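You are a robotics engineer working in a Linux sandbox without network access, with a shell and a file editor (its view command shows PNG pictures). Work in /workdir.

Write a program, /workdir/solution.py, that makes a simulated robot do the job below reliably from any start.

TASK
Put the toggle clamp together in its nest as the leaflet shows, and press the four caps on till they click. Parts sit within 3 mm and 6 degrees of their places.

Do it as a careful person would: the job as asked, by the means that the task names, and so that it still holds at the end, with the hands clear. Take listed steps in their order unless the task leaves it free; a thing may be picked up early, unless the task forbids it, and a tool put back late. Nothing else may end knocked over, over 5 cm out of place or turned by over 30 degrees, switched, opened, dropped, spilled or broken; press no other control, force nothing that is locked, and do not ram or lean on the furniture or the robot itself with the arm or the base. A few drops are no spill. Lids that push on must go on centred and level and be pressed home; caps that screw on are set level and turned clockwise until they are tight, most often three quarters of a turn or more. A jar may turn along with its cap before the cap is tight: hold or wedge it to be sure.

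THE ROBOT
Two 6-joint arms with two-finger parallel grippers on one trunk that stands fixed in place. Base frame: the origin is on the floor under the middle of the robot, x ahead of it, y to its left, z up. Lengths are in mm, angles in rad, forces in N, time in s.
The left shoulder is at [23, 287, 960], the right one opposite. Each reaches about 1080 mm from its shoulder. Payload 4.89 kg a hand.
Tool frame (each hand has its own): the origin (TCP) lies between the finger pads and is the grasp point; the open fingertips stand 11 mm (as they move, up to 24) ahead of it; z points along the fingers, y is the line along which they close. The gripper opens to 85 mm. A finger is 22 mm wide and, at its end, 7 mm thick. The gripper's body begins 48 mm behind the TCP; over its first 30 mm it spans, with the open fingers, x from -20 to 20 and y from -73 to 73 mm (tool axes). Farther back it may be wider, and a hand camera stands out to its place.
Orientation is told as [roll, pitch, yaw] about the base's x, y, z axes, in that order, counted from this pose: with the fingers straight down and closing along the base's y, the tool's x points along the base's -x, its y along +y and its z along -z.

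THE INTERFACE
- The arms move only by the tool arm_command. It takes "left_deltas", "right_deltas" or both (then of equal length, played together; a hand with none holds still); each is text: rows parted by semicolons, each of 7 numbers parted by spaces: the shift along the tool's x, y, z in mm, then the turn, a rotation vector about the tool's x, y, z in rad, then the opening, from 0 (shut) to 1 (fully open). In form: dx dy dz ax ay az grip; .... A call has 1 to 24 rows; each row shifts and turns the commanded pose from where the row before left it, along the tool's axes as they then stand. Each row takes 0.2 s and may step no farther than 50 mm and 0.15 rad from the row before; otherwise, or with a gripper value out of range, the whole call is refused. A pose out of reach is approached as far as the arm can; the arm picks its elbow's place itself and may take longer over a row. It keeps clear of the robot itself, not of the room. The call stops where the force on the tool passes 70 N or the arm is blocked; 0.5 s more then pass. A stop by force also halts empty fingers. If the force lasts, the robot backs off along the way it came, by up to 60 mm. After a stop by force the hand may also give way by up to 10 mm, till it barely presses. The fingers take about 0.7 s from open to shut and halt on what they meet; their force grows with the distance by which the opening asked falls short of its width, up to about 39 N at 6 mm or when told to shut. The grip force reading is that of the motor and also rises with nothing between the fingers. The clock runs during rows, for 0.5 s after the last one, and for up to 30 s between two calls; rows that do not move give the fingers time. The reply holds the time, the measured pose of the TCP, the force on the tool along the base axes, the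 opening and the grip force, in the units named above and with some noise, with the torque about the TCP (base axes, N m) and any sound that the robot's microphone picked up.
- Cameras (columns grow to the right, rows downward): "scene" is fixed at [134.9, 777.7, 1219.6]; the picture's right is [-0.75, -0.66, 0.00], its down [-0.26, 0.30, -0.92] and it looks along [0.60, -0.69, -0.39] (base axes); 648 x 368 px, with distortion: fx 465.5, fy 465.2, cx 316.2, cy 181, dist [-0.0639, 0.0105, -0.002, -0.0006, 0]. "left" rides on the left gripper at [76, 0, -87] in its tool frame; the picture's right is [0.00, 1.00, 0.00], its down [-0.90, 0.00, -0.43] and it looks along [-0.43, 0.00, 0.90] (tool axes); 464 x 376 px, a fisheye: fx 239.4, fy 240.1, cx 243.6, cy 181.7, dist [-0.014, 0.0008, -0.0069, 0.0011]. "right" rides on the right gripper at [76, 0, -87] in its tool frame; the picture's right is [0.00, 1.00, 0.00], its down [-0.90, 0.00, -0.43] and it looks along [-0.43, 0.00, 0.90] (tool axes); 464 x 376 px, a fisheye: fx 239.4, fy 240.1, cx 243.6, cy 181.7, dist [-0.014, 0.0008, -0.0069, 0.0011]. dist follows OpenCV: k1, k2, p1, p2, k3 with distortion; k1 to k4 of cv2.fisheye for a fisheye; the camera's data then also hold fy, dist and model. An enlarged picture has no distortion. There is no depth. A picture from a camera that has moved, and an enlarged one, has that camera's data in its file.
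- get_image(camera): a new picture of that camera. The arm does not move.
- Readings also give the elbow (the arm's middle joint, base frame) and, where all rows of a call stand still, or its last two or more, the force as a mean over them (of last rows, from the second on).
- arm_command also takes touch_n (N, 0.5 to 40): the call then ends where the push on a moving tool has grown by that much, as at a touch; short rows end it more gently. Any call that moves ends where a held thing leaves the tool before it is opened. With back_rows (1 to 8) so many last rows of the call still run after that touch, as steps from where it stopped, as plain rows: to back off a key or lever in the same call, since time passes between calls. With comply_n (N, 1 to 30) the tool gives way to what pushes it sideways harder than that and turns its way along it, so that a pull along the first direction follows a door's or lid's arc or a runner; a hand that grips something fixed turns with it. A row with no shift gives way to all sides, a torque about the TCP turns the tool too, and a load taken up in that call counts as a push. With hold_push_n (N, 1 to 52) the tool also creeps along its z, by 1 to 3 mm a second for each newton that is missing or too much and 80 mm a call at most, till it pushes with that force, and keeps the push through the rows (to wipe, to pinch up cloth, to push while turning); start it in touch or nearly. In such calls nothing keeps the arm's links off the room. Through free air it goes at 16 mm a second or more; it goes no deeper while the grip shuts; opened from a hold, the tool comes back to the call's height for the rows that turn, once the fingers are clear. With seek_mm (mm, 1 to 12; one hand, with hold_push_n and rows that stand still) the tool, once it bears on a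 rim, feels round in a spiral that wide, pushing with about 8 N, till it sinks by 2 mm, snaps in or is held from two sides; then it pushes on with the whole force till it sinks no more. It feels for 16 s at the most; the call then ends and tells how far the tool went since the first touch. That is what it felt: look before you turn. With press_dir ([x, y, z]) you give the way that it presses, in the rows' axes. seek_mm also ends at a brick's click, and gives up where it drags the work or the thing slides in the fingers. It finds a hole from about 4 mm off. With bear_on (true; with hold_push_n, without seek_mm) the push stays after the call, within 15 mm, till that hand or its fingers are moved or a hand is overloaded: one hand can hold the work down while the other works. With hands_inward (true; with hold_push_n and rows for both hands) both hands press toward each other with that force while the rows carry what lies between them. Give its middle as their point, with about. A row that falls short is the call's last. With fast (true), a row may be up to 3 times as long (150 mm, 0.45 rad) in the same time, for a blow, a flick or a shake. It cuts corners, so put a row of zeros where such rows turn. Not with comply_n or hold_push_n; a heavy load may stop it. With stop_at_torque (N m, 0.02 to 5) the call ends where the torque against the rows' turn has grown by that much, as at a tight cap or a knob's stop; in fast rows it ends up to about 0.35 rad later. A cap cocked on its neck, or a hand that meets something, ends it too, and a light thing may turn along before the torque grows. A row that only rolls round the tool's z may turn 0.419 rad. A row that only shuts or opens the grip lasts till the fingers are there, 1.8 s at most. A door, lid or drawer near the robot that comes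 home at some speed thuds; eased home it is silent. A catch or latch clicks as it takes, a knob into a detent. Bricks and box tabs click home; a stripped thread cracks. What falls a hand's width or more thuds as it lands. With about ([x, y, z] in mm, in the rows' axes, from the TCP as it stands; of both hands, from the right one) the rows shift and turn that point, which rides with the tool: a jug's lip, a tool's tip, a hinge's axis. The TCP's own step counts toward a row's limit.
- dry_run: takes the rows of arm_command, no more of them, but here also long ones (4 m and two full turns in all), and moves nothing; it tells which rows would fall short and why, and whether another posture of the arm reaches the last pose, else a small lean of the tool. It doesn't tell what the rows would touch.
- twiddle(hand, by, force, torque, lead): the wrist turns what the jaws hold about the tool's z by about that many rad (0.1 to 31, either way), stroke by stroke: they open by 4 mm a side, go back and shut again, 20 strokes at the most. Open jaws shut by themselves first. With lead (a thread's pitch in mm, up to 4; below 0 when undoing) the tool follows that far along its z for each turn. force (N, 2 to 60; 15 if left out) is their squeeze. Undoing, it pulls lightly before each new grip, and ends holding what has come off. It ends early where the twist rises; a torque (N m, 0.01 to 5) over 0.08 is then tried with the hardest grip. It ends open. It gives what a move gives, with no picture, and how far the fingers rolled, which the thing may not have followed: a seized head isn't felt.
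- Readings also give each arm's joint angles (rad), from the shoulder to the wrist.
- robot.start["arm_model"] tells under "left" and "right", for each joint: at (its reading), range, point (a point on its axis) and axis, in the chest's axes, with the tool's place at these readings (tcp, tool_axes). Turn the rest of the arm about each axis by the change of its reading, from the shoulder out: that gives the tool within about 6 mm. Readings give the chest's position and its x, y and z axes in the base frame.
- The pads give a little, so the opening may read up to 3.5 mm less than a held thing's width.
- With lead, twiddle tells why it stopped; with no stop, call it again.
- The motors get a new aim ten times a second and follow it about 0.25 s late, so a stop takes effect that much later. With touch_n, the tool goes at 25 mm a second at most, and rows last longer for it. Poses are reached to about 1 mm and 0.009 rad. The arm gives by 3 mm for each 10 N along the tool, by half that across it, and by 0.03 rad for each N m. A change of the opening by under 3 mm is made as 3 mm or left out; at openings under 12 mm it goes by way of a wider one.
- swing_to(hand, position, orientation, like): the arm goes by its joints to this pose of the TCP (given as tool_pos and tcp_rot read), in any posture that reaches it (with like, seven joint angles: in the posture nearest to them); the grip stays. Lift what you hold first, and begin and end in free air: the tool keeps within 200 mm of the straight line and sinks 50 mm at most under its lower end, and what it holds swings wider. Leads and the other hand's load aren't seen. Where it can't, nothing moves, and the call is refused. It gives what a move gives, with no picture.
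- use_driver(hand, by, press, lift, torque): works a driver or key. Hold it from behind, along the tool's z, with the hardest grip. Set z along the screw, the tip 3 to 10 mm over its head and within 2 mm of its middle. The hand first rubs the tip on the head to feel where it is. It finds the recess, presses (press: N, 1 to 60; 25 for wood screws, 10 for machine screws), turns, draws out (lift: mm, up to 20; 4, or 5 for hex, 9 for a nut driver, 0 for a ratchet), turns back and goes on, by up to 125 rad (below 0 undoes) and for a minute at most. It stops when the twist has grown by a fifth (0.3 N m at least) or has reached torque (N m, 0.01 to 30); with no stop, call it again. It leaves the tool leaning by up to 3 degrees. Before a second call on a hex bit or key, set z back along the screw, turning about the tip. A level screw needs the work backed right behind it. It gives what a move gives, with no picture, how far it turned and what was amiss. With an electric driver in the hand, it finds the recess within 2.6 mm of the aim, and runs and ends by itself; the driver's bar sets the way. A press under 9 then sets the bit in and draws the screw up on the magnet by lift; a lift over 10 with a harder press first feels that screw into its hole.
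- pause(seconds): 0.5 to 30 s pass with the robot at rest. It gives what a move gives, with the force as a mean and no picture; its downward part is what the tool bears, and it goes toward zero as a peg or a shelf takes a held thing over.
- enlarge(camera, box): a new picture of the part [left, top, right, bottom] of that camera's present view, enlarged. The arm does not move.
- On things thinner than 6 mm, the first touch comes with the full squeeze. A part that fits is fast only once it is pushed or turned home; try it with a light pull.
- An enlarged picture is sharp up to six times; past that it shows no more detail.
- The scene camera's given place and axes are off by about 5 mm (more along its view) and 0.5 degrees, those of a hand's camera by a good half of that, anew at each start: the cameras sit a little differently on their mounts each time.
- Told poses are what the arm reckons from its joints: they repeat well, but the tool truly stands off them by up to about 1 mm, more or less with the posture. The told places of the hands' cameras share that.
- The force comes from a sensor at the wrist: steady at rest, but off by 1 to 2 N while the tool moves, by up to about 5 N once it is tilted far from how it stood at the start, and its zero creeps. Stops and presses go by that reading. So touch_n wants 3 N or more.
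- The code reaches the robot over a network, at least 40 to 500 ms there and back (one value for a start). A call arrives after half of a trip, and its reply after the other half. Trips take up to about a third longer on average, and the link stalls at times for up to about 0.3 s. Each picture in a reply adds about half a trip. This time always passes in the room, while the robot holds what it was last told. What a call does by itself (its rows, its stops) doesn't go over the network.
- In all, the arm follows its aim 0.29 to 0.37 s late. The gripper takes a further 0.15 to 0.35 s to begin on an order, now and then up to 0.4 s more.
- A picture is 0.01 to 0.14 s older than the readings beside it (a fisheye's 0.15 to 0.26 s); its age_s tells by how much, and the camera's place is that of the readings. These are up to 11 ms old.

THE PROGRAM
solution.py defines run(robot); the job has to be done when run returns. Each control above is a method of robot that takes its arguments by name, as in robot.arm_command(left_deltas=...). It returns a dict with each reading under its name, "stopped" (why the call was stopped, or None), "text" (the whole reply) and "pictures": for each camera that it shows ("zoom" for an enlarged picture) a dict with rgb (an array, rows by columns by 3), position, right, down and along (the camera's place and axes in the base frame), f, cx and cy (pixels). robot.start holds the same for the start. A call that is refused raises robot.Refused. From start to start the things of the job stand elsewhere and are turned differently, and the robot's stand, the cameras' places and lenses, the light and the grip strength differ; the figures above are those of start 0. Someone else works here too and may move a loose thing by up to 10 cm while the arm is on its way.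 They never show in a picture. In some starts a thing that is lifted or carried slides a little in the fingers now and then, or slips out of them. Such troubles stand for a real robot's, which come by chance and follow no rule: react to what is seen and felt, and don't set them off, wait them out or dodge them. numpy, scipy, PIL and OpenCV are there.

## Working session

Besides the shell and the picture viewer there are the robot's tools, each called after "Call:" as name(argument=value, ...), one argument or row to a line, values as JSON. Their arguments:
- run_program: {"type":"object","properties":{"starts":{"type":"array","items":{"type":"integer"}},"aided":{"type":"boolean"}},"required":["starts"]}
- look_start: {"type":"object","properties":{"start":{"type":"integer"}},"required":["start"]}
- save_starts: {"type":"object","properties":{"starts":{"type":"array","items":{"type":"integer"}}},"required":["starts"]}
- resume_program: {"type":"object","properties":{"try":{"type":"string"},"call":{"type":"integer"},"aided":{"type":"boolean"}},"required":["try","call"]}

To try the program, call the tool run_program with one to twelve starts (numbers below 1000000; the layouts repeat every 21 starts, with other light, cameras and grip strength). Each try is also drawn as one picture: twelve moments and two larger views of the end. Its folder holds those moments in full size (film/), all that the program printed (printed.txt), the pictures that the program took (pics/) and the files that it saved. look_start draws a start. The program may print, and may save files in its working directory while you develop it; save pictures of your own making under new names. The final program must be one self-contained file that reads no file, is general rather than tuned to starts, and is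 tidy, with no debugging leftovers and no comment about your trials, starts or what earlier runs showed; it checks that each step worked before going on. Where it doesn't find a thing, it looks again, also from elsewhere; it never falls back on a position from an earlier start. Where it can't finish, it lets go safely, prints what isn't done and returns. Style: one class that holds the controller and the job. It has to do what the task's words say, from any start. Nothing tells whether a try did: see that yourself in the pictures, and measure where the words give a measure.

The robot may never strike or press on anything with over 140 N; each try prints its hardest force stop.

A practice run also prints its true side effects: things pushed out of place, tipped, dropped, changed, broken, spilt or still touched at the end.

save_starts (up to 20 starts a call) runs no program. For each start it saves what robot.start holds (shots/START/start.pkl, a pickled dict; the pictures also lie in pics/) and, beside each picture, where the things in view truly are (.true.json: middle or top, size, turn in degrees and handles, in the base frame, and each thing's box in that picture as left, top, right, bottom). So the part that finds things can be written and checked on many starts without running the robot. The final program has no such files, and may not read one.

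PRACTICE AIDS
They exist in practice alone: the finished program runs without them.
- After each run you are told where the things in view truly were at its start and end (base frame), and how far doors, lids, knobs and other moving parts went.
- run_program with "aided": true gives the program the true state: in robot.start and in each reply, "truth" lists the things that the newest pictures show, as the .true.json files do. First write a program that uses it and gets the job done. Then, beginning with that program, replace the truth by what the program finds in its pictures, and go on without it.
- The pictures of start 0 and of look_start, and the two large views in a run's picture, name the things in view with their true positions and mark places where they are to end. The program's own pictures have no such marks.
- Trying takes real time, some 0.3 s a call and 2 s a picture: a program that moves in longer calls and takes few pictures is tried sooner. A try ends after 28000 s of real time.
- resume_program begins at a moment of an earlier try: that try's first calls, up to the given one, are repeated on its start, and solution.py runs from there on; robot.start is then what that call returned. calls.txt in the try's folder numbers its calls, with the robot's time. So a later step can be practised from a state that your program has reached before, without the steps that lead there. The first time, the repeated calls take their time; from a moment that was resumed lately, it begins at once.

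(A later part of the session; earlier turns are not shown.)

```bash
cd /workdir; sed -n 140,526p src/10_head.py
```

```text
# The leaflet: each part and its seat, in order.
STEPS = [*(("pin", on_socket(socket, SOCKET_FLOOR)) for socket in "ABCD"),
         ("lower cheek", on_socket("A", 20)), ("link", on_socket("B", 20, turn(z=-1 / 35))),
         ("bush", on_socket("A", 24)), ("bush", on_socket("D", 24)),
         ("handle", on_socket("A", 24)), ("arm", on_socket("C", 24)),
         ("link", on_socket("B", 36, turn(z=-1 / 35))), ("upper cheek", on_socket("A", 36)),
         *(("cap", on_socket(socket, 40)) for socket in "ABCD"),
         ("spindle", pose((130.4, 66, 30), turn(x=-np.pi / 2)))]


# ---------------------------------------------------------------- shapes

def trace(corners, step, closed=True):
    """Evenly spread points along a polygon, and its direction at each."""
    corners = np.asarray(corners, float)
    points, ways = [], []
    for a, b in zip(corners if closed else corners[:-1], np.roll(corners, -1, 0)):
        count = max(1, round(length(b - a) / step))
        points.append(a + (np.arange(count)[:, None] + 0.5) / count * (b - a))
        ways.append(np.tile(unit(b - a), (count, 1)))
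    return np.vstack(points), np.vstack(ways)


def ring(radius, centre=(0, 0), count=24):
    return np.add(centre, radius * np.c_[np.cos(circle(count)), np.sin(circle(count))])


def box(x0, x1, y0, y1):
    return [(x0, y0), (x1, y0), (x1, y1), (x0, y1)]


def at_height(points, z):
    return np.c_[points, np.full(len(points), float(z))]


def stencil(outlines):
    """A test for points that lie clearly within the first outline and outside the others."""
    low, high = np.min(outlines[0], 0) - 1, np.max(outlines[0], 0) + 1
    scale = min(8.0, 900 / max(high - low))
    mask = np.zeros(np.ceil((high - low) * scale).astype(int)[::-1], np.uint8)
    for index, outline in enumerate(outlines):
        cv2.fillPoly(mask, [np.int32((np.array(outline) - low) * scale * 16)], int(index == 0), shift=4)
    mask = cv2.erode(mask, np.ones((5, 5), np.uint8)).astype(bool)

    def within(x, y):
        column = np.clip((x - low[0]) * scale + 0.5, 0, mask.shape[1] - 1).astype(int)
        return mask[np.clip((y - low[1]) * scale + 0.5, 0, mask.shape[0] - 1).astype(int), column]
    return within


def prism(colour, outline, z0, z1, holes=(), step=2.5, rims=None):
    """A plate with round holes (x, y, radius). While it lies flat, pictures show its edges at the heights rims."""
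    loops = [np.array(outline, float)] + [ring(r, (x, y)) for x, y, r in holes]
    within = stencil(loops)
    low, high = loops[0].min(0), loops[0].max(0)
    grain = max(0.7, max(high - low) / 450)
    x, y = np.meshgrid(np.arange(low[0], high[0], grain), np.arange(low[1], high[1], grain))
    face = np.c_[x.ravel(), y.ravel()][within(x, y).ravel()]
    wall = np.vstack([trace(loop, grain)[0] for loop in loops])
    skin = [at_height(face, z0), at_height(face, z1)] + [at_height(wall, z) for z in np.arange(z0, z1 + 0.1, 0.8)]
    traces = [trace(loop, step) for loop in loops]
    edges, all_edges = ([(at_height(points, z), at_height(ways, 0)) for points, ways in traces for z in heights]
                        for heights in ((z0, z1) if rims is None else rims, (z0, z1)))
    sides = unit(np.roll(loops[0], -1, 0) - loops[0])
    corners = loops[0][(sides * np.roll(sides, 1, 0)).sum(1) < 0.5]
    all_edges += [trace([(*corner, z0), (*corner, z1)], step, False) for corner in corners]
    return SimpleNamespace(
        colour=colour, skin=np.vstack(skin), edges=edges, all_edges=all_edges, flanks=[],
        holds=lambda p: within(p[..., 0], p[..., 1]) & (p[..., 2] > z0 + 0.2) & (p[..., 2] < z1 - 0.2))


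def lathe(colour, profile, rims, centre=(0, 0)):
    """A turned body: its profile (radius, z) runs up the outside; the rims are looked for in pictures."""
    profile = np.array(profile, float)
    within = stencil([profile if profile[:, 0].min() > 0 else np.where(profile == 0, (-2, 0), profile)])
    skin = [at_height(ring(r, centre, int(9 * r) + 1), z) for r, z in trace(profile, 0.7)[0] if r > 0]
    edges = []
    for r, z in rims:
        points, ways = trace(ring(r, centre, max(12, round(4 * r))), np.inf)
        edges.append((at_height(centre + r * unit(points - centre), z), at_height(ways, 0)))
    flanks = [trace((a, b), 1.5, False) for a, b in zip(profile, profile[1:]) if b[1] - a[1] > 2.5 and a[0] > 0]
    return SimpleNamespace(
        colour=colour, skin=np.vstack(skin), edges=edges, all_edges=edges, flanks=flanks, centre=np.array(centre),
        holds=lambda p: within(np.hypot(p[..., 0] - centre[0], p[..., 1] - centre[1]), p[..., 2]))


def thinned(points, step):
    return points[np.unique(np.round(points / step) @ (1, 4096, 4096 ** 2), return_index=True)[1]]


def shape(*solids):
    skin = np.vstack([solid.skin for solid in solids])
    middle = (skin.min(0) + skin.max(0)) / 2
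    edges = [edge for solid in solids for edge in solid.edges]
    return SimpleNamespace(solids=solids, skin=skin, middle=middle, radius=length(skin - middle, axis=1).max(),
                           sparse=thinned(skin, 3),
                           points=np.vstack([e[0] for e in edges]), ways=np.vstack([e[1] for e in edges]))


def all_round(form):
    """A shape with the edges that it may show in any attitude: all but the seams between its solids."""
    points, ways = [], []
    for solid in form.solids:
        for spots, directions in solid.all_edges:
            inward = spots + unit(solid.skin.mean(0) - spots) * 0.4 + np.sign(solid.skin.mean(0) - spots) * 0.4
            free = ~np.any([other.holds(inward) & (other is not solid) for other in form.solids], 0)
            points.append(spots[free])
            ways.append(directions[free])
    return SimpleNamespace(**{**vars(form), "points": np.vstack(points), "ways": np.vstack(ways)})


def post(radius, top, centre):
    return lathe("dark", [(0, 0), (radius, 0), (radius, top), (0, top)], [(radius, top)], centre)


@cache
def build_shapes():
    """The parts and fixtures, each in its own frame. A flat part's origin lies under one of its holes."""
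    cheek = [(-17, -19), (67, -19), (67, 16), (63.2, 72), (56.2, 79.5), (44, 79.5), (37, 72), (25, 16),
             (-9, 16), (-17, 8)]
    cheek_holes = [(0, 0, 4.4), (50, 66, 4.4)]
    flange = box(-17, 67, -19, -15)
    link = [(9.5 * np.cos(a), 9.5 * np.sin(a) + (35 if k < 9 else 0))
            for k, a in enumerate(np.r_[np.linspace(0, np.pi, 9), np.linspace(np.pi, 2 * np.pi, 9)])]
    arm = [(-11, -5), (-4, -13), (126, -13), (126, 9), (-4, 10), (-11, 5)]
    handle = [(-12, -5), (-5.5, -12), (5, -12), (12, -5), (11.5, 39), (5.5, 45), (-12, 45), (-12, 41), (-50.5, 40.5),
              (-50.5, 25.5), (-12, 21)]
    sleeve = [(-135, 25), (-132, 22), (-53.5, 22), (-50.5, 25), (-50.5, 41), (-53.5, 44), (-132, 44), (-135, 41)]
    socket = [(0, 0), (10.4, 0), (10.4, 20), (6.9, 20), (6.9, SOCKET_FLOOR), (0, SOCKET_FLOOR)]
    pad = [(0, -83), (8, -83), (10, -81), (10, -65), (6, -60), (0, -60)]
    nut = [(4, 0), (6.8, 0), (6.8, 6.7), (4, 6.7)]
    return {
        "pin": shape(lathe("brass", [(0, 0), (6.55, 0), (6.55, 6.1), (4, 6.1), (4, 31), (2.25, 36), (0, 36)],
                           [(6.55, 0), (6.55, 6.1), (2.25, 36)])),
        "bush": shape(lathe("bronze", [(4.4, 0), (7, 0), (7, 12), (4.4, 12)],
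                            [(6.9, 0.2), (6.9, 11.8), (4.7, 0.2), (4.7, 11.8)])),
        "cap": shape(lathe("dark", [(4.3, 0), (8, 0), (8, 11.5), (4, 12.7), (0, 13), (0, 11), (4.3, 11)],
                           [(7.9, 0.1), (8, 11.5), (4.5, 0)])),
        "link": shape(prism("brass", link, 0, 4, [(0, 0, 4.4), (0, 35, 4.4)], step=2)),
        "lower cheek": shape(prism("steel", cheek, 0, 4, cheek_holes, rims=[4]),
                             prism("steel", flange, -15, 0.5, rims=[-15], step=5)),
        "upper cheek": shape(prism("steel", cheek, 0, 4, cheek_holes, rims=[4]),
                             prism("steel", flange, 3.5, 19, rims=[19], step=4)),
        "arm": shape(prism("steel", arm, 0, 12, [(0, 0, 4.4), (50, -2, 7.4)], rims=[12]),
                     prism("steel", box(125, 136, -13, 9), 0, 2, rims=[]),
                     prism("steel", box(134.8, 144, -13, 9), 0, 12, rims=[12])),
        "handle": shape(prism("steel", handle, 0, 12, [(0, 0, 7.4), (-1, 33, 4.4)], rims=[12], step=2),
                        prism("red", sleeve, -3, 15, rims=[13.5], step=6)),
        "spindle": shape(lathe("dark", pad, [(8, -83), (6, -60)]),
                         lathe("steel", [(0, -61), (4, -61), (4, 25.3), (0, 25.3)], [(3.8, 25.3)]),
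                         *(lathe("steel", np.add(nut, (0, z)), [(6.5, z), (6.5, z + 6.7)]) for z in (-18.4, 11.7))),
        "nest": shape(prism("blue", box(-145, 159.5, -40, 100), -PLATE, 0, rims=[-0.3], step=8),
                      *(lathe("dark", socket, [(10.37, 20), (6.9, 20)], centre) for centre in SOCKETS.values()),
                      post(7, 20.4, (49.2, 5.1)), post(7, 24.3, (97.4, 66.1)), post(8, 20.8, (-100, 33.4)),
                      prism("dark", box(118.3, 141.9, -9.7, 2.3), 0, 19.8, rims=[19.8]),
                      prism("steel", box(-114, -36, -34, -16), -1, 0.2, rims=[]),
                      *(prism("dark", ring(7, centre), 0, 6, rims=[]) for centre in product((-133, 149), (-28, 88.5)))),
        "board": shape(prism("wood", box(-100, 100, -85, 85), 0, PLATE, rims=[PLATE], step=8),
                       *(prism("wood", box(-4, 96, y - 3, y + 3), 0, 18, rims=[18], step=8) for y in (44, 66)),
                       *(prism("steel", ring(3, (x, 56), 8), 0, 18, rims=[18]) for x in (-74, -29))),
        "rest": shape(prism("wood", box(-120, 120, -50, 50), 0, 4, rims=[4], step=8),
                      *(prism("wood", box(-120, 120, y - 4, y + 4), 0, 24, rims=[24], step=8) for y in (-30, 12))),
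        "bench": shape(prism("bench", box(-590, 610, -220, 480), -PLATE - 3, -PLATE, rims=[-PLATE], step=20)),
        "leaflet": shape(prism("steel", LEAFLET_OUTLINE, -3, 0, rims=[0], step=8)),
    }


def fingertip(gap):
    """How far the fingertips stand ahead of the TCP at an opening."""
    return np.sqrt(57.15 ** 2 - (gap / 2 - 5.8) ** 2) - 32.55


def gripper_boxes(gap):
    """The gripper as boxes [[low corner], [high corner]] in the tool's frame."""
    tip, inner = fingertip(gap), gap / 2
    finger = np.array([[(-11, inner, tip - 37.5), (11, inner + 7, tip)],
                       [(-7.5, inner + 6, tip - 42), (7.5, inner + 13.5, tip - 6)],
                       [(-19.5, inner, tip - 65), (19.5, inner + 16, tip - 38)],
                       [(-14, inner + 14, tip - 70), (14, inner + 34, tip - 44)]])
    body = [[(-20, -42, -100), (20, 42, -48)], [(-14, -73, -95), (14, 73, -52)], [(-38, -38, -215), (38, 38, -100)],
            [(-57, -17, -122), (-28, 17, -82)], [(38, -6, -127), (70, 6, -103)], [(65, -15, -118), (98, 15, -83)]]
    return np.concatenate([finger, np.sort(finger * (1, -1, 1), axis=1), body])


def box_skin(corners, step):
    axes = [np.linspace(a, b, int(np.ceil((b - a) / step)) + 1) for a, b in zip(*corners)]
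    points = np.stack(np.meshgrid(*axes), -1).reshape(-1, 3)
    return points[((points == corners[0]) | (points == corners[1])).any(1)]


@cache
def gripper_skin(width):
    """Points on the gripper, both shut on a part of this width and opened around it."""
    return np.vstack([box_skin(corners, step) for gap in (width, width + 2 * PLAY)
                      for corners, step in zip(gripper_boxes(gap), 2 * [4, 5, 8, 9] + 6 * [14])])


@cache
def gripper_hull(gap):
    """Fewer points on the gripper, at one opening."""
    return thinned(np.vstack([box_skin(corners, 20) for corners in gripper_boxes(gap)]), 10)


def fingertip_corners(width):
    sides = (-width / 2 - PLAY - 7, -width / 2, width / 2, width / 2 + PLAY + 7)
    return at_height(np.array(list(product((-11, 0, 11), sides))), fingertip(width + 2 * PLAY))


def holds_for(name, grip, rough):
    """The poses of the tool, in a part's frame, that take it by a grip, and what speaks against each."""
    form, centre, axes, width, along, up = build_shapes()[name], grip[0], turn(*grip[1]), *grip[2:]
    leans = circle(48) if name in ROUND else circle(72) if rough else np.radians(np.arange(-45, 46, 5))
    pad = np.array(list(product(np.arange(-9, 9.1, 2.25), (0.4, 1.2, 2.2, 3.3, 4.5, 6, 8.5, 11))))
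    faces = np.mgrid[along[0]:along[1] + 0.1:1, 0:1, up[0]:up[1] + 0.1:0.5].reshape(3, -1).T
    body = (thinned(form.skin, 2) - centre) @ axes
    body = body[np.abs(body[:, 1]) < width / 2 + 40]
    boxes = gripper_boxes(width + 2 * PLAY)[[0, 1, 2, 8]] + [(-1.5, 0, 0), (1.5, 0, 0.5)]
    boxes[0, 0, 1] -= PLAY - 0.9
    tools, costs = [], []
    for rotation in turns(leans, 1) @ FINGERS_DOWN:
        places = np.c_[pad[:, 0], 0 * pad[:, 0], fingertip(width) - pad[:, 1]]
        touched, skin = faces @ rotation + places[:, None], body @ rotation + places[:, None]
        bite = np.minimum(11 - np.abs(touched[..., 0]), fingertip(width) - touched[..., 2])
        skin[..., 1] = np.abs(skin[..., 1])
        free = ~np.any([((skin > low) & (skin < high)).all(2).any(1) for low, high in boxes], 0)
        for place, depth in zip(places[free & (bite.max(1) > 1.95)], bite[free & (bite.max(1) > 1.95)]):
            contact = faces[depth > 0.3]
            lever = length(centre + axes @ contact.mean(0) - form.sparse.mean(0))
            costs.append(0.4 * rough + 2 / depth.max() + 5 / (length(np.ptp(contact, axis=0)) + 0.5) + lever / 100)
            tools.append(pose(centre, axes @ rotation) @ pose(-place))
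    flips = [np.eye(4)] if name in ROUND else [np.eye(4), pose(rotation=turn(z=np.pi))]
    return SimpleNamespace(tools=np.vstack([tools @ flip for flip in flips]), costs=np.tile(costs, len(flips)),
                           width=width)


@cache
def all_holds(name, rough):
    return [holds_for(name, grip, rough) for grip in (ROUGH_GRIPS if rough else GRIPS).get(name, ())]


def along_pads(tool):
    """The steepest way up that keeps to the plane of the finger pads."""
    return unit(UP - tool[2, 1] * tool[:3, 1])


def twins(name, frame):
    """The poses at which a part looks as it does at frame."""
    if name in ROUND:
        rolls = np.arctan2(frame[2, 1], frame[2, 0]) + np.array((0, -0.35, 0.35) if name in SMALL else (0,))
        spins = circle(48) if abs(frame[2, 2]) > 0.7 else np.r_[rolls, rolls + np.pi]
        frames = np.array([frame @ pose(rotation=turn(z=spin)) for spin in spins])
        return np.vstack([frames, frames @ pose((0, 0, 12), turn(y=np.pi))]) if name == "bush" else frames
    flips = np.pi * np.eye(4, 3)[::-1] if name == "link" else np.zeros((1, 3))
    return np.array([frame @ pose((0, 17.5, 2), turn(*flip)) @ pose((0, -17.5, -2)) for flip in flips])


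def attitudes(name):
    """Rotations that spread evenly over all the ways in which a part may lie or lean."""
    result = []
    for tilt in np.radians(np.arange(0, 91 if name in ("bush", "link") else 181, 15 if name in ROUND else 22.5)):
        spins = [0] if name in ROUND else circle(max(1, round(14 * np.sin(tilt))))
        yaws = circle(max(1, round((24 if name in SMALL else 48) * (np.sin(tilt) if name in ROUND else 1))))
        result += [turn(z=yaw) @ turn(x=tilt) @ turn(z=spin) for spin in spins for yaw in yaws]
    return result


def outline_from(form, eye):
    """The edges and flanks of a shape, seen from eye (in the shape's frame): points and directions."""
    points, ways = [form.points], [form.ways]
    for solid in form.solids:
        for spots, slopes in solid.flanks:
            off = eye[:2] - solid.centre
            cosine = (spots[:, 0] + slopes[:, 0] / slopes[:, 1] * (eye[2] - spots[:, 1])) / max(length(off), 1e-6)
            seen = np.abs(cosine) < 0.9
            for side in (-1, 1):
                azimuth = np.arctan2(off[1], off[0]) + side * np.arccos(cosine[seen])
                out = np.c_[np.cos(azimuth), np.sin(azimuth)]
                points.append(np.c_[solid.centre + out * spots[seen, :1], spots[seen, 1]])
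                ways.append(np.c_[out * slopes[seen, :1], slopes[seen, 1]])
    return np.vstack(points), np.vstack(ways)


def middle_of(thing):
    return carry(thing.frame, thing.form.middle)


def points_of(thing):
    return carry(thing.frame, thing.form.sparse)


def pose_gap(form, first, second):
    """How far a shape's points lie apart at two poses, at the most. A round shape's spin does not count."""
    points = form.sparse * UP if all(solid.flanks for solid in form.solids) else form.sparse
    return length(carry(first, points) - carry(second, points), axis=1).max()


def lies_in(part, seat):
    """Whether a part lies in a seat. The upper cheek tips about its two pins till the caps hold it down."""
    if part.name == "upper cheek":
        holes = at_height([SOCKETS["A"], SOCKETS["D"]], 0)
        return length(carry(part.frame, holes) - carry(seat, holes), axis=1).max() < 4.5
    if part.name in ROUND:
        return pose_gap(part.form, seat, part.frame) < 3
    turned = length(angles(part.frame[:3, :3] @ seat[:3, :3].T))
    return length(middle_of(part) - carry(seat, part.form.middle)) < 3 and turned < np.radians(5)


def sunk(thing, others):
    """The share of a thing that would lie within other things or under the bench top."""
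    points = points_of(thing)
    inside = [solid.holds(carry(inverse(other.frame), points)) for other in others for solid in other.form.solids]
    return np.any([points[:, 2] < -PLATE - 1.5, *inside], 0).mean()


def hidden_by(form, frame, points, eye):
    """Which of the points a shape at the pose frame hides from eye."""
    back = inverse(frame)
    points, eye = carry(back, points), carry(back, eye)
    steps = np.r_[0.7, 1.3, np.arange(2, 16), np.arange(16, 75, 2.5)]
    rays = points[:, None] + steps[:, None] * unit(eye - points)[:, None]
    return np.any([solid.holds(rays).any(1) for solid in form.solids], 0)


# ---------------------------------------------------------------- pictures

def camera_pose(picture):
    axes = Rotation.from_matrix(np.c_[picture["right"], picture["down"], picture["along"]])
    return pose(picture["position"], axes.as_matrix())


def project(view, points):
    """The pixels at which a view shows points."""
    x, y, z = np.moveaxis((points - view.camera[:3, 3]) @ view.camera[:3, :3], -1, 0)
    if view.model == "fisheye":
        r = np.hypot(x, y) + 1e-9
        angle = np.minimum(np.arctan2(r, z), 1.4)
        scale = angle * np.polyval(np.r_[view.dist[::-1], 1], angle ** 2) / r
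        x, y = x * scale, y * scale
    else:
        x, y = x / np.maximum(z, 1), y / np.maximum(z, 1)
        if view.model == "radial":
            k1, k2, p1, p2, k3 = view.dist
            r2 = np.minimum(x * x + y * y, 2)
            scale = 1 + r2 * (k1 + r2 * (k2 + r2 * k3))
            x, y = (x * scale + 2 * p1 * x * y + p2 * (r2 + 2 * x * x),
                    y * scale + 2 * p2 * x * y + p1 * (r2 + 2 * y * y))
    return np.stack([view.cx + view.fx * x, view.cy + view.fy * y], -1)


def sample(image, pixels):
    pixels = np.float32(pixels)
    return cv2.remap(image, pixels[..., 0], pixels[..., 1], cv2.INTER_LINEAR, borderMode=cv2.BORDER_REPLICATE)


def colours_at(view, points):
    return sample(view.smooth, project(view, points)[None])[0]


def behind_gripper(view, points, margin=1.0):
    """Which of the points the camera's own gripper hides."""
    hidden = np.zeros(len(points), bool)
    if view.tool is None:
        return hidden
    back = inverse(view.tool)
    eye = carry(back, view.camera[:3, 3])
    way = carry(back, points) - eye
    near = way[:, 0] < -0.5 * way[:, 2]
    way = way[near]
    boxes = gripper_boxes(view.gap)[:10] + margin * np.array([(-1, -0.7, -1), (1, 0.7, 1)])
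    crossings = (boxes[:, :, None] - eye) / np.where(np.abs(way) < 1e-6, 1e-6, way)
    enter, leave = crossings.min(1).max(-1), crossings.max(1).min(-1)
    hidden[near] = ((enter < leave) & (enter < 1) & (leave > 0)).any(0)
    return hidden


def in_picture(view, pixels):
    height, width = view.rgb.shape[:2]
    inside = (pixels > 2).all(-1) & (pixels[..., 0] < width - 3) & (pixels[..., 1] < height - 3)
    if view.model == "fisheye":
        inside &= length(pixels - (view.cx, view.cy), axis=-1) < 0.98 * view.fx
    return inside


def visible(view, points):
    return in_picture(view, project(view, points)) & ~behind_gripper(view, points)
```

```bash
cd /workdir; cat /tmp/e9.py; grep -n "turn_cap" src/*.py; cat src/40_looking.py
```

```text
src=open('/tmp/e8.py').read().split("if __name__")[0]; exec(src)
c=ClampAssembler.__new__(ClampAssembler); c.shapes=build_shapes()
def measures(v,frame,z):
    col=lambda r:colours_at(v,carry(frame,at_height(ring(r),z))).mean(1)
    old=np.median((col(3.6)+10)/(col(5.6)+10))
    return [old]+[np.median((col(a)+4)/(col(b)+4)) for a,b in ((3.6,5.6),(2.5,6),(1.5,6),(2.5,6.5))]
ims=[]
for group,ax in (((457,459,461),(.83,-.56,0)),((557,559,561),(.87,-.49,0)),((577,579,581),(.53,.85,0)),((611,613,615),(.53,.85,0)),((647,649,652),(.53,.85,0)),((655,658,661),(.53,.85,0))):
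    vs=[pv('021_start147',n) for n in group]
    centre=on_level(vs[0],[(232,232)],0)[0]
    res=search(vs[0],c.shapes['cap'],[p for p in c.postures('cap',-8) if abs(p[:3,2]@ax)>.9],centre,15,.7)
    f=res[0][1]
    if f[:3,2]@ax<0: f=f@pose((0,0,13),turn(x=np.pi))
    for flip in (0,1):
        for v,n in zip(vs[1:],group[1:]):
            g=f@pose((0,0,13),turn(x=np.pi)) if flip else f
            u=c.thing('cap',g); match(u,[v],(2,2,2,.02,.02,.1),(4,4,4,.05,.05,.2))
            for z,o in ((0,-1),(12.8,1)):
                cs=float(o*unit(v.camera[:3,3]-middle_of(u))@u.frame[:3,2])
                if cs>.3: print(n,'flip' if flip else 'true','HOLE  ' if (o==-1)!=flip else 'closed',round(cs,2),np.round(measures(v,u.frame,z),2),np.round(agreement(v,u),2))
            ims.append(overlay(v,[u],2)[300:630,300:630])
grid(ims,8,'/tmp/m.png',.6)
src/20_vision.py:170:def turn_cap(cap, views):
src/50_finding.py:96:            turn_cap(thing, views)
src/50_finding.py:252:            turn_cap(part, views)

    # ------------------------------------------------------------ looking

    def view_of(self, picture, camera):
        view = SimpleNamespace(
            name=camera, told=camera_pose(picture), model=picture.get("model"), dist=picture.get("dist"),
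            fx=picture["f"], fy=picture.get("fy", picture["f"]), cx=picture["cx"], cy=picture["cy"],
            rgb=picture["rgb"], smooth=cv2.GaussianBlur(np.float32(picture["rgb"]), (0, 0), 0.7),
            bench_colour=self.bench_colour[camera], gap=self.opening(camera) if camera in HANDS else None)
        self.locate(view)
        return view

    def locate(self, view):
        """Set a view's camera and gripper in the nest's frame."""
        view.camera = self.base[view.name] @ view.told @ self.correction[view.name]
        view.tool = self.base[view.name] @ view.told @ inverse(self.mount[view.name]) if view.name in HANDS else None

    def balance(self, view):
        """Learn the colour of the bench top from a view, if it shows enough of it."""
        low, high = self.bench + [[20], [-20]]
        points = at_height(np.mgrid[low[0]:high[0]:6, low[1]:high[1]:6].reshape(2, -1).T, -PLATE)
        points = points[visible(view, points)]
        if len(points) > 30:
            colours = np.log(colours_at(view, points) + 4)
            off = colours - self.bench_colour[view.name]
            alike = (np.ptp(off, axis=1) < 0.2) & (np.abs(off.mean(1)) < 0.45)
            if alike.mean() > 0.25:
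                view.bench_colour = self.bench_colour[view.name] = np.median(colours[alike], 0)

    def wide_view(self, camera):
        view = self.view_of(self.robot.get_image(camera=camera)["pictures"][camera], camera)
        if self.bench is not None:
            self.balance(view)
        return view

    def look(self, hand, target, radius):
        """An enlarged picture of what lies within radius of a point."""
        whole = self.view_of(self.robot.start["pictures"][hand], hand)
        whole.camera = self.tool(hand) @ self.mount[hand] @ self.correction[hand]
        centre, half = project(whole, target), whole.fx * np.arctan(radius / length(target - whole.camera[:3, 3]))
        size = np.array(whole.rgb.shape[1::-1])
        corners = np.r_[np.clip(centre - half, 0, size - 20), np.clip(centre + half, 20, size)]
        view = self.view_of(self.robot.enlarge(camera=hand, box=[int(c) for c in corners])["pictures"]["zoom"], hand)
        self.balance(view)
        return view

    def viewpoint(self, hand, target, distance, sight=-UP, heading=None, aside=(0.0, 0.15, 0.35)):
        """The cost and the pose of the best place from which to see a point along a line of sight.

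        heading is the wanted turn of the tool about the vertical; aside are the angles from the tool's axis,
        toward the fingers, at which the camera may see the point.
        """
        leans = [turn(*axis) for lean in np.arange(0.15, 1, 0.15) for axis in ring(lean, count=12)]
        spins = circle(16)
        rotations = (np.array([np.eye(3), *leans])[:, None] @ turns(spins, 2) @ FINGERS_DOWN).reshape(-1, 3, 3)
        sights = np.vstack([rotations @ (-np.sin(a), 0, np.cos(a)) for a in aside])
        tools = np.tile(np.eye(4), (len(sights), 1, 1))
        tools[:, :3, :3] = np.tile(rotations, (len(aside), 1, 1))
        tools[:, :3, 3] = target - distance * sights - tools[:, :3, :3] @ self.mount[hand][:3, 3]
        joints, easy = self.joints(hand, tools)
        costs = np.arccos(np.clip(sights @ unit(np.array(sight)), -1, 1))
        if heading is None:
            costs += 0.1 * np.abs(joints - self.joints(hand, self.tool(hand)[None])[0])[:, 3:].sum(1)
        else:
            costs += 1 - np.cos(np.resize(spins, len(costs)) - heading)
        order = np.flatnonzero(easy)[np.argsort(costs[easy])]
        for batch in np.array_split(order, len(order) // 150 + 1) if len(order) else ():
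            room, lowest = self.arm_clearance(hand, joints[batch])
            free = batch[(room > 15) & (lowest > self.cruise())]
            if len(free):
                return costs[free[0]], tools[free[0]]
        return np.inf, None

    def go_and_look(self, hand, target, radius, distance, **wishes):
        for farther in (0, 40, 100):
            tool = self.viewpoint(hand, target, distance + farther, **wishes)[1]
            if tool is not None:
                self.travel(hand, tool, exactly=False)
                return self.look(hand, target, radius)
        raise RuntimeError(f"the {hand} hand cannot look at {np.round(target)}")

    def look_around(self, target, radius, distance, sights):
        hand = self.best_hand(target, distance)
        return [self.go_and_look(hand, target, radius, distance, sight=sight) for sight in sights]

    # ------------------------------------------------------------ the workplace

    def find_nest(self, views):
        """Find the blue plate, and make its frame the one in which all poses are told."""
        for view in views:
            self.base[view.name] = np.eye(4)
            self.locate(view)
        centre = np.array([700.0, 0.0, NOMINAL_BENCH_HEIGHT + PLATE])
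        postures = [pose(centre, turn(z=yaw)) for yaw in np.radians(np.arange(-170, -5, 6))]
        found = [self.thing("nest", frame) for view in views
                 for _, frame in search(view, self.nest.form, postures, centre, (500, 900), 5)[:1]]
        for nest in found:
            fit(nest, views, (20, 20, 0.1, 1e-4, 1e-4, 0.1), (12, 8, 5))
        merits = [np.mean([agreement(view, nest)[1] for view in views]) for nest in found]
        if max(merits) < 0.2:
            return False
        self.base = {camera: inverse(found[np.argmax(merits)].frame) for camera in self.base}
        for view in views:
            self.locate(view)
        return True

    def find_bench(self, views):
        """Find the edges of the bench to which the nest is bolted."""
        bench = self.thing("bench", np.eye(4))
        fit(bench, views, (15, 15, 0.1, 1e-4, 1e-4, 0.005), (30, 15, 8))
        self.bench = np.array([bench.form.points.min(0), bench.form.points.max(0)])[:, :2] + bench.frame[:2, 3]
        for view in views:
            self.balance(view)
        return max(agreement(view, bench)[1] for view in views) > 0.2

    def find_leaflet(self, views, step):
        """Find the leaflet on its stand by its pale rim, within some steps of where it is thought to be."""
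        rim, ways = trace(LEAFLET_OUTLINE, 20)
        pairs = np.stack([at_height(rim + 0.7 * side * ways[:, ::-1] * (-1, 1), 0) for side in (step, -step)])
        places = self.leaflet.frame[:3, 3] + step * at_height(np.mgrid[-30:31, -20:21].reshape(2, -1).T * (1, 0.7), 0)
        best = (0.0, self.leaflet.frame)
        for yaw in np.arange(-8, 9) * step / 145:
            rotation, merit = turn(z=yaw) @ self.leaflet.frame[:3, :3], 0
            for view in views:
                pixels = project(view, pairs[:, None] @ rotation.T + places[:, None])
                within, without = (sample(view.smooth[..., 2], side) + 4 for side in pixels)
                paler = ramp(np.log(within / without), 0.05, 0.5) * in_picture(view, pixels).all(0)
                merit += paler.mean(1) / len(views)
            best = max(best, (merit.max(), pose(places[merit.argmax()], rotation)), key=lambda result: result[0])
        self.leaflet.frame = best[1]
        fit(self.leaflet, views, (step, step, 1e-3, 0.01, 0.01, 0.02), (step, 0.6 * step, 0.4 * step))
        return best[0] > 0.2

    def find_workplace(self):
        views = [self.view_of(picture, camera) for camera, picture in self.robot.start["pictures"].items()]
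        for _ in range(3):
            self.leaflet = self.thing("leaflet", pose((0, 245, -PLATE), turn(x=LEAFLET_SLOPE)))
            if self.find_nest(views) and self.find_bench(views) and self.find_leaflet(views, 10):
                return
            for hand in HANDS:
                tool = self.tool(hand)
                self.slide(hand, pose(tool[:3, 3] + 40 * UP, tool[:3, :3] @ turn(y=0.2)))
            views = [self.wide_view(camera) for camera in self.base]
        raise RuntimeError("the nest, the bench or the leaflet is not to be seen")

    def calibrate(self, hand):
        """Look at the nest from several sides to learn where it stands and how the hand's camera sits."""
        target = np.array([35.0, 35.0, 15.0])
        if self.viewpoint(hand, target, 230)[0] > 0.7:
            return
        sides = ((0, 0, 1.6), (0, 0.7, 1.6), (0.6, 0, 0.2), (-0.4, 0, 0.2), (-0.6, 0, 2.9), (0.4, 0, 2.9))
        for distance in (200, 240):
            views = [self.go_and_look(hand, target, 85, distance, sight=(x, y, -1), heading=heading)
                     for x, y, heading in sides]
            nest = self.thing("nest", np.eye(4))
            correction = fit_camera(nest, views)
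            if sorted(agreement(view, nest)[0] for view in views)[1] > 0.65:
                self.base[hand] = inverse(nest.frame) @ self.base[hand]
                self.correction[hand] = self.correction[hand] @ correction
                self.hands[hand] = views
                return

    def feel_bench(self, hand):
        """Touch the bench, whose height pictures tell less well, and set the hand's camera by it."""
        self.gap[hand] = gap = 20.0
        spots = at_height(np.mgrid[-150:151:30, -170:-59:22].reshape(2, -1).T, fingertip(gap) - PLATE)
        tools = np.array([pose(spot, turn(z=yaw) @ FINGERS_DOWN) for spot in spots for yaw in circle(4)])
        costs = self.strain(hand, shifted(tools, 3 * UP), gap, self.obstacles(), True)
        costs += length(tools[:, :2, 3], axis=1) / 1000
        for tool in tools[np.argsort(costs)[:min(np.isfinite(costs).sum(), 15):5]]:
            self.travel(hand, self.above(tool, gap))
            if not self.slide(hand, shifted(tool, 5 * UP), 5, touch_n=TOUCH):
                self.slide(hand, shifted(tool, -4 * UP), 0.5, touch_n=3)
                self.slide(hand, shifted(self.tool(hand), -1.5 * UP))
            rise = (self.tool(hand) - tool)[2, 3]
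            self.withdraw(hand, gap)
            if abs(rise) < 2:
                views, nest = self.hands[hand], self.thing("nest", np.eye(4))
                self.base[hand] = shifted(self.base[hand], -rise * UP)
                for view in views:
                    self.locate(view)
                fit(nest, views, (3, 3, 1e-3, 1e-4, 1e-4, 0.02), (1.5, 1, 0.7, 0.5, 0.5), camera_spread=CAMERA_SPREAD)
                self.correction[hand] = inverse(self.base[hand] @ views[0].told) @ views[0].camera
                self.base[hand] = inverse(nest.frame) @ self.base[hand]
                break
        self.gap[hand] = FULL_GAP

    def tiles(self):
        """Points of the bench from which pictures cover all that the hands can reach."""
        low, high = self.bench
        columns, rows = np.linspace(low[0] + 200, high[0] - 175, 5), (low[1] + 135, low[1] + 360)
        return [np.array([x, y, -PLATE]) for k, x in enumerate(columns) for y in rows[::(-1) ** k]]

    def best_hand(self, target, distance, **wishes):
        """The hand that can best look at a point."""
        return min(self.hands, key=lambda hand: self.viewpoint(hand, target, distance, **wishes)[0]
                   + length(carry(inverse(self.base[hand]), target) - ARM_BASE[hand]) / 2000)
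```

```bash
cd /workdir; cat src/50_finding.py; ls runs/021_start151 runs/021_start151/film
```

```text
    # ------------------------------------------------------------ finding the parts

    def cells(self, points):
        """Where points lie in a map of heights."""
        spots = np.clip(points[..., :2] - self.bench[0] + 20.5, 0, (1259, 759)).astype(int)
        return spots[..., 0], spots[..., 1]

    def heights(self, things):
        """A map of the bench with these things on it, a cell a millimetre."""
        result = np.full((1260, 760), -PLATE, np.float32)
        for thing in things:
            points = carry(thing.frame, thing.form.skin)
            np.maximum.at(result, self.cells(points), np.float32(points[:, 2]))
        return result

    def fixtures(self):
        return [self.nest] + [thing for thing in self.things if thing.name in FIXTURES]

    def neighbours(self, thing):
        """The other things that may hide some of a thing."""
        return [other for other in [self.nest, *self.things] if other is not thing and
                length(middle_of(other) - middle_of(thing)) < other.form.radius + thing.form.radius]

    def blobs(self, view, wood=False):
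        """The patches of a view that no known thing explains, the largest first; with wood, the wooden ones."""
        centre = on_level(view, [np.divide(view.rgb.shape[1::-1], 2)], 0)[0]
        shrink = min(1.0, 1.1 / pixels_per_mm(view, centre))
        small = cv2.resize(view.smooth, None, fx=shrink, fy=shrink, interpolation=cv2.INTER_AREA)
        pixels = (np.indices(small.shape[:2]).reshape(2, -1).T[:, ::-1] + 0.5) / shrink - 0.5
        places = on_level(view, pixels, -PLATE)
        free = (places[:, :2] > self.bench[0] + 8).all(1) & (places[:, :2] < self.bench[1] - 15).all(1)
        free &= (np.abs(carry(inverse(self.leaflet.frame), places) - STAND_MIDDLE) > np.add(STAND_EXTENT, 4)).any(1)
        free = (free & ~behind_gripper(view, places, 2.5)).reshape(small.shape[:2])
        surfaces = []
        for thing in [self.leaflet, self.nest, *self.things]:
            if not in_picture(view, project(view, points_of(thing))).any():
                continue
            for plain in (True, False):
                skins = [solid.skin for solid in thing.form.solids if plain == (solid.colour in ("wood", "blue"))]
                if skins:
                    cover = silhouette(view, carry(thing.frame, np.vstack(skins)), shrink)
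                    cv2.fillPoly(cover, cv2.findContours(cover, cv2.RETR_EXTERNAL, cv2.CHAIN_APPROX_SIMPLE)[0], 1)
                    inner = cv2.erode(cover, disc(2)) > (not plain)
                    free &= inner | (cv2.dilate(cover, disc(6 if thing is self.leaflet else 2.5)) == 0)
                    surfaces.append(inner)
        surfaces.append(~np.any([~free, *surfaces], 0))
        if wood:
            odd = free & surfaces[-1] & (likeness(view, small, "wood") > 0.5)
        else:
            odd = np.any([standing_out(np.dstack(tints(view, small)), free & surface) for surface in surfaces], 0)
        odd = cv2.morphologyEx(cv2.morphologyEx(np.uint8(odd), cv2.MORPH_CLOSE, disc(1)), cv2.MORPH_OPEN, disc(1.5))
        count, labels = cv2.connectedComponents(odd)
        found = []
        for mask in (labels == label for label in range(1, count)):
            spots = on_level(view, pixels[mask.ravel()], 0)
            area = mask.sum() / (shrink * pixels_per_mm(view, spots.mean(0))) ** 2
            if area > (2500 if wood else 40):
                found.append(SimpleNamespace(view=view, mask=mask, shrink=shrink, area=area, centre=spots.mean(0),
                                             extent=np.ptp(spots[:, :2], axis=0) / 2, colours=small[mask],
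                                             cut=mask[[0, -1]].any() or mask[:, [0, -1]].any()))
        return sorted(found, key=lambda blob: -blob.area)

    def postures(self, name, level, leans=()):
        """The ways in which a part may rest on a level, or touch it at these leans."""
        form, result = self.shapes[name], []
        for rotation in [turn(x=np.radians(tilt)) for tilt in TILTS.get(name, (0,))] + [turn(*lean) for lean in leans]:
            count = 48 if name not in SMALL else 24 if rotation[2, 2] < 1 else 1
            rise = level - (form.skin @ rotation[2]).min()
            result += [pose(rise * UP, turn(z=yaw) @ rotation) for yaw in circle(count)]
        return result

    def lay_down(self, thing, ground, eye):
        """Move a thing along the line of sight till it rests on the ground."""
        for _ in range(2):
            points, sight = points_of(thing), eye - middle_of(thing)
            lowest = carry(thing.frame, thing.form.skin)[:, 2].min()
            below = ground[self.cells(points)]
            rise = max(np.max(below - points[:, 2]) - 0.5, below.min() - lowest)
            thing.frame = shifted(thing.frame, rise * sight / sight[2])

    def refine(self, thing, views, reaches=None):
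        """Fit a resting thing to the views (without reaches, thoroughly) and note how well they bear it out."""
        corners = carry(thing.frame, thing.form.sparse[::len(thing.form.sparse) // 40 | 1])
        shares = np.array([visible(view, corners).mean() for view in views])
        views = [view for view, share in zip(views, shares) if share > 0.25 * shares.max()]
        shares, others = shares[shares > 0.25 * shares.max()], self.neighbours(thing)
        rocking = thing.name == "lower cheek" and not thing.fallen
        height, tilt = (6, 0.12) if rocking else (0.3, 0.002 if thing.name in (*SMALL, *FIXTURES) else 0.03)
        spread = np.array([4, 4, height, tilt, tilt, 0.2])
        if reaches is None:
            match(thing, views, spread / 2, spread * (1, 1, 1, 1, 1, 0.3), others)
        else:
            fit(thing, views, spread, reaches, others)
        if thing.name == "cap":
            turn_cap(thing, views)
        marks = [agreement(view, thing, others) for view in views]
        thing.edges, thing.colours = np.average(marks, 0, shares) if views else (0.0, 0.0)

    def identify(self, blob, names, views):
        """The thing that best explains a blob, if any does."""
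        view, found = blob.view, []
        eye = view.camera[:3, 3]
        ground = cv2.erode(self.heights(self.fixtures()), disc(2))
        for name in names:
            form, level = self.shapes[name], -PLATE if name in FIXTURES else min(ground[self.cells(blob.centre)], 0)
            centre = eye + (blob.centre - eye) * (eye[2] - level - min(form.radius, 6)) / eye[2]
            step = np.clip(form.radius / 25, 0.7, 4)
            reach = np.minimum(blob.extent, 60) + (0.7 * form.radius if blob.cut or name not in SMALL else 6)
            frames = []
            for _, frame in search(view, form, self.postures(name, level), centre, reach, step):
                alike = [other for other in frames if abs(other[2, 2] - frame[2, 2]) < 0.5]
                wanted = len(alike) < (2 if name in SMALL else 3)
                if wanted and all(pose_gap(form, frame, other) > 0.4 * form.radius for other in alike):
                    frames.append(frame)
            if name in FIXTURES:
                frames += [frame @ pose(rotation=turn(z=np.pi)) for frame in frames]
            for frame in frames:
                thing = self.thing(name, frame)
                if name not in FIXTURES:
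                    self.lay_down(thing, ground, eye)
                self.refine(thing, views, np.array([2.5, 2, 1.4, 1, 0.7]) * step)
                cover = silhouette(view, carry(thing.frame, form.skin), blob.shrink) > 0
                thing.overlap = (cover & blob.mask).sum() / (cover | blob.mask).sum()
                thing.merit = thing.edges + 0.6 * thing.colours + 0.6 * thing.overlap
                found.append(thing)
        found = [thing for thing in found if thing.edges > 0.55 and thing.overlap > 0.25 and thing.merit > 1.25]
        best = max(found, key=lambda thing: thing.merit, default=None)
        if best is not None and best.name == "rest":
            frames, points = [best.frame @ pose((x, 0, 0)) for x in range(-90, 91, 3)], best.form.sparse[::5]
            best.frame = max(frames, key=lambda frame: sum(woodiness(view, carry(frame, points)) for view in views))
            self.refine(best, views, (5, 3, 2))
        elif best is not None and best.name == "lower cheek":
            self.refine(best, views)
        return best

    def suspects(self, blob):
        """The names of the parts that a blob's size and colours allow."""
        area = {material: blob.area * likeness(blob.view, blob.colours, material).mean()
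                for material in ("steel", "red", "brass", "bronze", "dark")}
        small = blob.area < 1200
        allowed = {"pin": small and area["brass"] > 15, "bush": small and area["bronze"] + area["dark"] > 15,
                   "cap": small and area["dark"] > 30, "link": area["brass"] + area["steel"] * small > 120,
                   "handle": area["red"] > 200, "spindle": area["steel"] > 200, "arm": area["steel"] > 500,
                   "lower cheek": area["steel"] > 900, "upper cheek": area["steel"] > 900}
        return [name for name in allowed if allowed[name]]

    def take_stock(self, views):
        """Add to the known things all that the views show; return the blobs that stay unexplained."""
        for wood in (True, False):
            pending, riddles = {id(view): self.blobs(view, wood) for view in views}, []
            while any(pending.values()):
                blob = max((blobs[0] for blobs in pending.values() if blobs),
                           key=lambda blob: blob.area / (1 + 3 * blob.cut))
                thing = self.identify(blob, FIXTURES if wood else self.suspects(blob), views)
                if thing is None or not self.admit(thing):
                    riddles.append(pending[id(blob.view)].pop(0))
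                    continue
                for view in views:
                    if visible(view, points_of(thing)).any():
                        pending[id(view)] = [new for new in self.blobs(view, wood) if not any(
                            old.view is view and (old.mask & new.mask).sum() > 0.8 * old.mask.sum() for old in riddles)]
        return riddles

    def admit(self, thing):
        """Take a thing into the stock, unless a known one fills its place."""
        if any(other.name == thing.name and length(middle_of(other) - middle_of(thing)) < 8 for other in self.things):
            return False
        if thing.name in GRIPS:
            thing.extra = self.spare(thing.name) >= sum(other.extra for other in self.loose(thing.name))
        self.things.append(thing)
        return True

    def forget(self, thing):
        self.things = [other for other in self.things if other is not thing]

    def review(self, views):
        """Bring the stock up to date with what the views show; return the blobs that stay unexplained."""
        doubted = []
        for thing in [thing for thing in self.things if not thing.fitted]:
            points = carry(thing.frame, thinned(thing.form.sparse, 5))
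            if max(visible(view, points).mean() for view in views) > (0.3 if thing.name in FIXTURES else 0.85):
                self.refine(thing, views, (3, 2, 1.4, 1, 0.7))
                plain = thing.edges > 0.8 and thing.colours > 0.3 and "cheek" not in thing.name  # the cheeks look alike
                if not (thing.edges > 0.5 if thing.fallen else plain) and thing.name not in FIXTURES:
                    doubted.append(thing)
        for thing in doubted:
            self.forget(thing)
        riddles = self.take_stock(views)
        for thing in doubted:
            taken = any(length(middle_of(other) - middle_of(thing)) < 0.8 * thing.form.radius for other in self.loose())
            if thing.edges > 0.55 and thing.colours > 0.3 and not taken:
                self.things.append(thing)
            elif not taken:
                self.lost.append(middle_of(thing))
        return riddles

    def overlook(self, point, sight=-UP):
        wishes = {"aside": (0.14,), "sight": sight}
        return self.go_and_look(self.best_hand(point, 380, **wishes), point, 150, 380, **wishes)

    def survey(self, sight=-UP):
        """Look over the whole bench; return the blobs that stay unexplained."""
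        views = [self.overlook(tile, sight) for tile in self.tiles()]
        self.find_bench(views)
        self.find_leaflet(views, 3)
        return self.review(views)

    def inspect(self, part, hand):
        """Look closely at a part and around it; also at the inside of a cheek's flange and the ends of a lying cap."""
        sides, radius = [0 * UP], part.form.radius
        if "cheek" in part.name:
            sides.append(0.7 * part.frame[:3, 1])
        elif part.name == "cap" and abs(part.frame[2, 2]) < 0.5:
            sides += [part.frame[:3, 2], -part.frame[:3, 2]]
        views = [self.go_and_look(hand, middle_of(part), radius + 28, radius + 170, sight=-UP - side) for side in sides]
        self.review(views)
        return views

    def fallen_part(self, name, views, place):
        """An unknown part that lies or leans anyhow near a place, if the views show one."""
        form, rng, hits, starts = all_round(self.shapes[name]), np.random.default_rng(0), [], []
        postures = [pose(20 * UP - rotation @ form.middle, rotation) for rotation in attitudes(name)
                    if np.ptp(form.sparse @ rotation[2]) < 105]
        for view in views if name in ROUND else views[:2]:
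            hits += [(*hit, view.camera[:3, 3]) for hit in search(
                view, form, postures, np.r_[place[:2], 20], 80, np.clip(form.radius / 25, 1, 3),
                [thing for thing in self.things if thing.name == name])]
        for _, frame, eye in sorted(hits, key=lambda hit: -hit[0]):
            if len(starts) < 24 and all(pose_gap(form, frame, other) > 0.25 * form.radius for other, _ in starts):
                starts.append((frame, eye - carry(frame, form.middle)))

        def fitted(frame, closely=False):
            part = self.thing(name, frame)
            part.form, part.fallen, others = form, True, self.neighbours(part)
            reaches, screens = ((3, 2, 1.4, 1, 0.7), others) if closely else ((6, 4, 2.5, 1.5), ())
            fit(part, views, (4, 4, 5, 0.15, 0.15, 0.1), reaches, screens)
            part.edges, part.colours = np.mean([agreement(view, part, screens) for view in views], 0)
            part.merit = part.edges + 0.6 * part.colours - 2 * sunk(part, others)
            return part
        found = [fitted(shifted(frame, rise * sight / sight[2]))
                 for frame, sight in starts for rise in range(-20, 45, 9)]
        for _ in range(3):
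            found = sorted(found, key=lambda part: -part.merit)[:30]
            for part, flip in product(found[:12:3], np.pi * np.eye(4, 3)):
                for jolt in rng.normal(size=(3, 6)) * (4, 4, 4, 0.1, 0.1, 0.1):
                    change = pose(form.middle + jolt[:3], turn(*flip + jolt[3:])) @ pose(-form.middle)
                    found.append(fitted(part.frame @ change))
        found = [fitted(part.frame, True) for part in sorted(found, key=lambda part: -part.merit)[:12]]
        part = max(found, key=lambda part: part.merit)
        if name == "cap":
            turn_cap(part, views)
        return part if part.edges > 0.65 and part.colours > 0.3 and part.merit > 0.95 else None

    def check_pins(self):
        """See how the pins stand while no plate holds them: a knock may leave one askew or throw it out."""
        if any(thing.fitted and thing.name == "link" for thing in self.things):
            return
        target = np.array([20.0, 30.0, 25.0])
        views = self.look_around(target, 80, 200, SLANTS)
        for part in [thing for thing in self.things if thing.name in SMALL and length(middle_of(thing) - target) < 70]:
            seat = part.frame
            seen = part.fitted and match(part, views, *SEAT_SPREADS, self.neighbours(part)) > 0.6
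            if not (seen and lies_in(part, seat)):
                self.forget(part)
            part.frame = seat
        self.find_fallen(views, target)
        self.review(views)

    def find_fallen(self, views, place):
        """Search the views around a place for all parts that are missing, the largest first."""
        for name in sorted(GRIPS, key=lambda name: -self.shapes[name].radius):
            for _ in range(-self.spare(name)):
                part = self.fallen_part(name, views, place)
                if part is None or not self.admit(part):
                    break

    def find_lost(self):
        """Look again where parts went missing: from above, and from all sides unless they lie plainly on the bench."""
        places, self.lost = self.lost, []
        for place in places:
            flat = [name for name in GRIPS if self.spare(name) < 0 and name not in ROUND]
            self.review([self.overlook(place)])
            for thing in self.loose():
                dubious = self.spare(thing.name) > 0 or thing.name in flat and thing.edges < 0.9
                near = length((middle_of(thing) - place)[:2]) < 80
                if near and not thing.fallen and (dubious or self.in_the_way(thing)):
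                    self.forget(thing)
            if not self.complete():
                self.find_fallen(self.look_around(np.r_[place[:2], 15], 125, 300, (-UP, *SLANTS)), place)

    def in_the_way(self, thing):
        """Whether a thing lies where the clamp is to be."""
        return (np.abs(points_of(thing)[:, :2] - (5, 30)) < (150, 65)).all(1).any()

    def complete(self):
        return all(self.spare(name) >= 0 for name in GRIPS)

    def spare(self, name):
        """How many more loose parts of a kind are known than are needed."""
        return len(self.loose(name)) - sum(step[0] == name for step in self.steps_left())

    def look_for(self, enough):
        """Look for parts till there are enough: among kinds that seem too many, where one went missing, everywhere."""
        for sight in (None, (0.3, 0.4, -1), (-0.4, 0.2, -1), (0, 0, -1)):
            if sight is not None and not enough():
                self.lost += [blob.centre for blob in self.survey(sight)
                              if any(self.spare(name) < 0 for name in self.suspects(blob))][:2]
            for thing in sorted(self.loose(), key=lambda thing: thing.edges + thing.colours):
                if not enough() and self.spare(thing.name) > 0:
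                    self.inspect(thing, self.best_hand(middle_of(thing), 220))
            if not enough():
                self.find_lost()
        return enough()
runs/021_start151:
calls.txt
film
film.png
pics
printed.txt
solution.py

runs/021_start151/film:
00_0s.png
01_24s.png
02_67s.png
03_130s.png
04_193s.png
05_245s.png
06_338s.png
07_417s.png
08_580s.png
09_726s.png
10_947s.png
11_1005s.png
```

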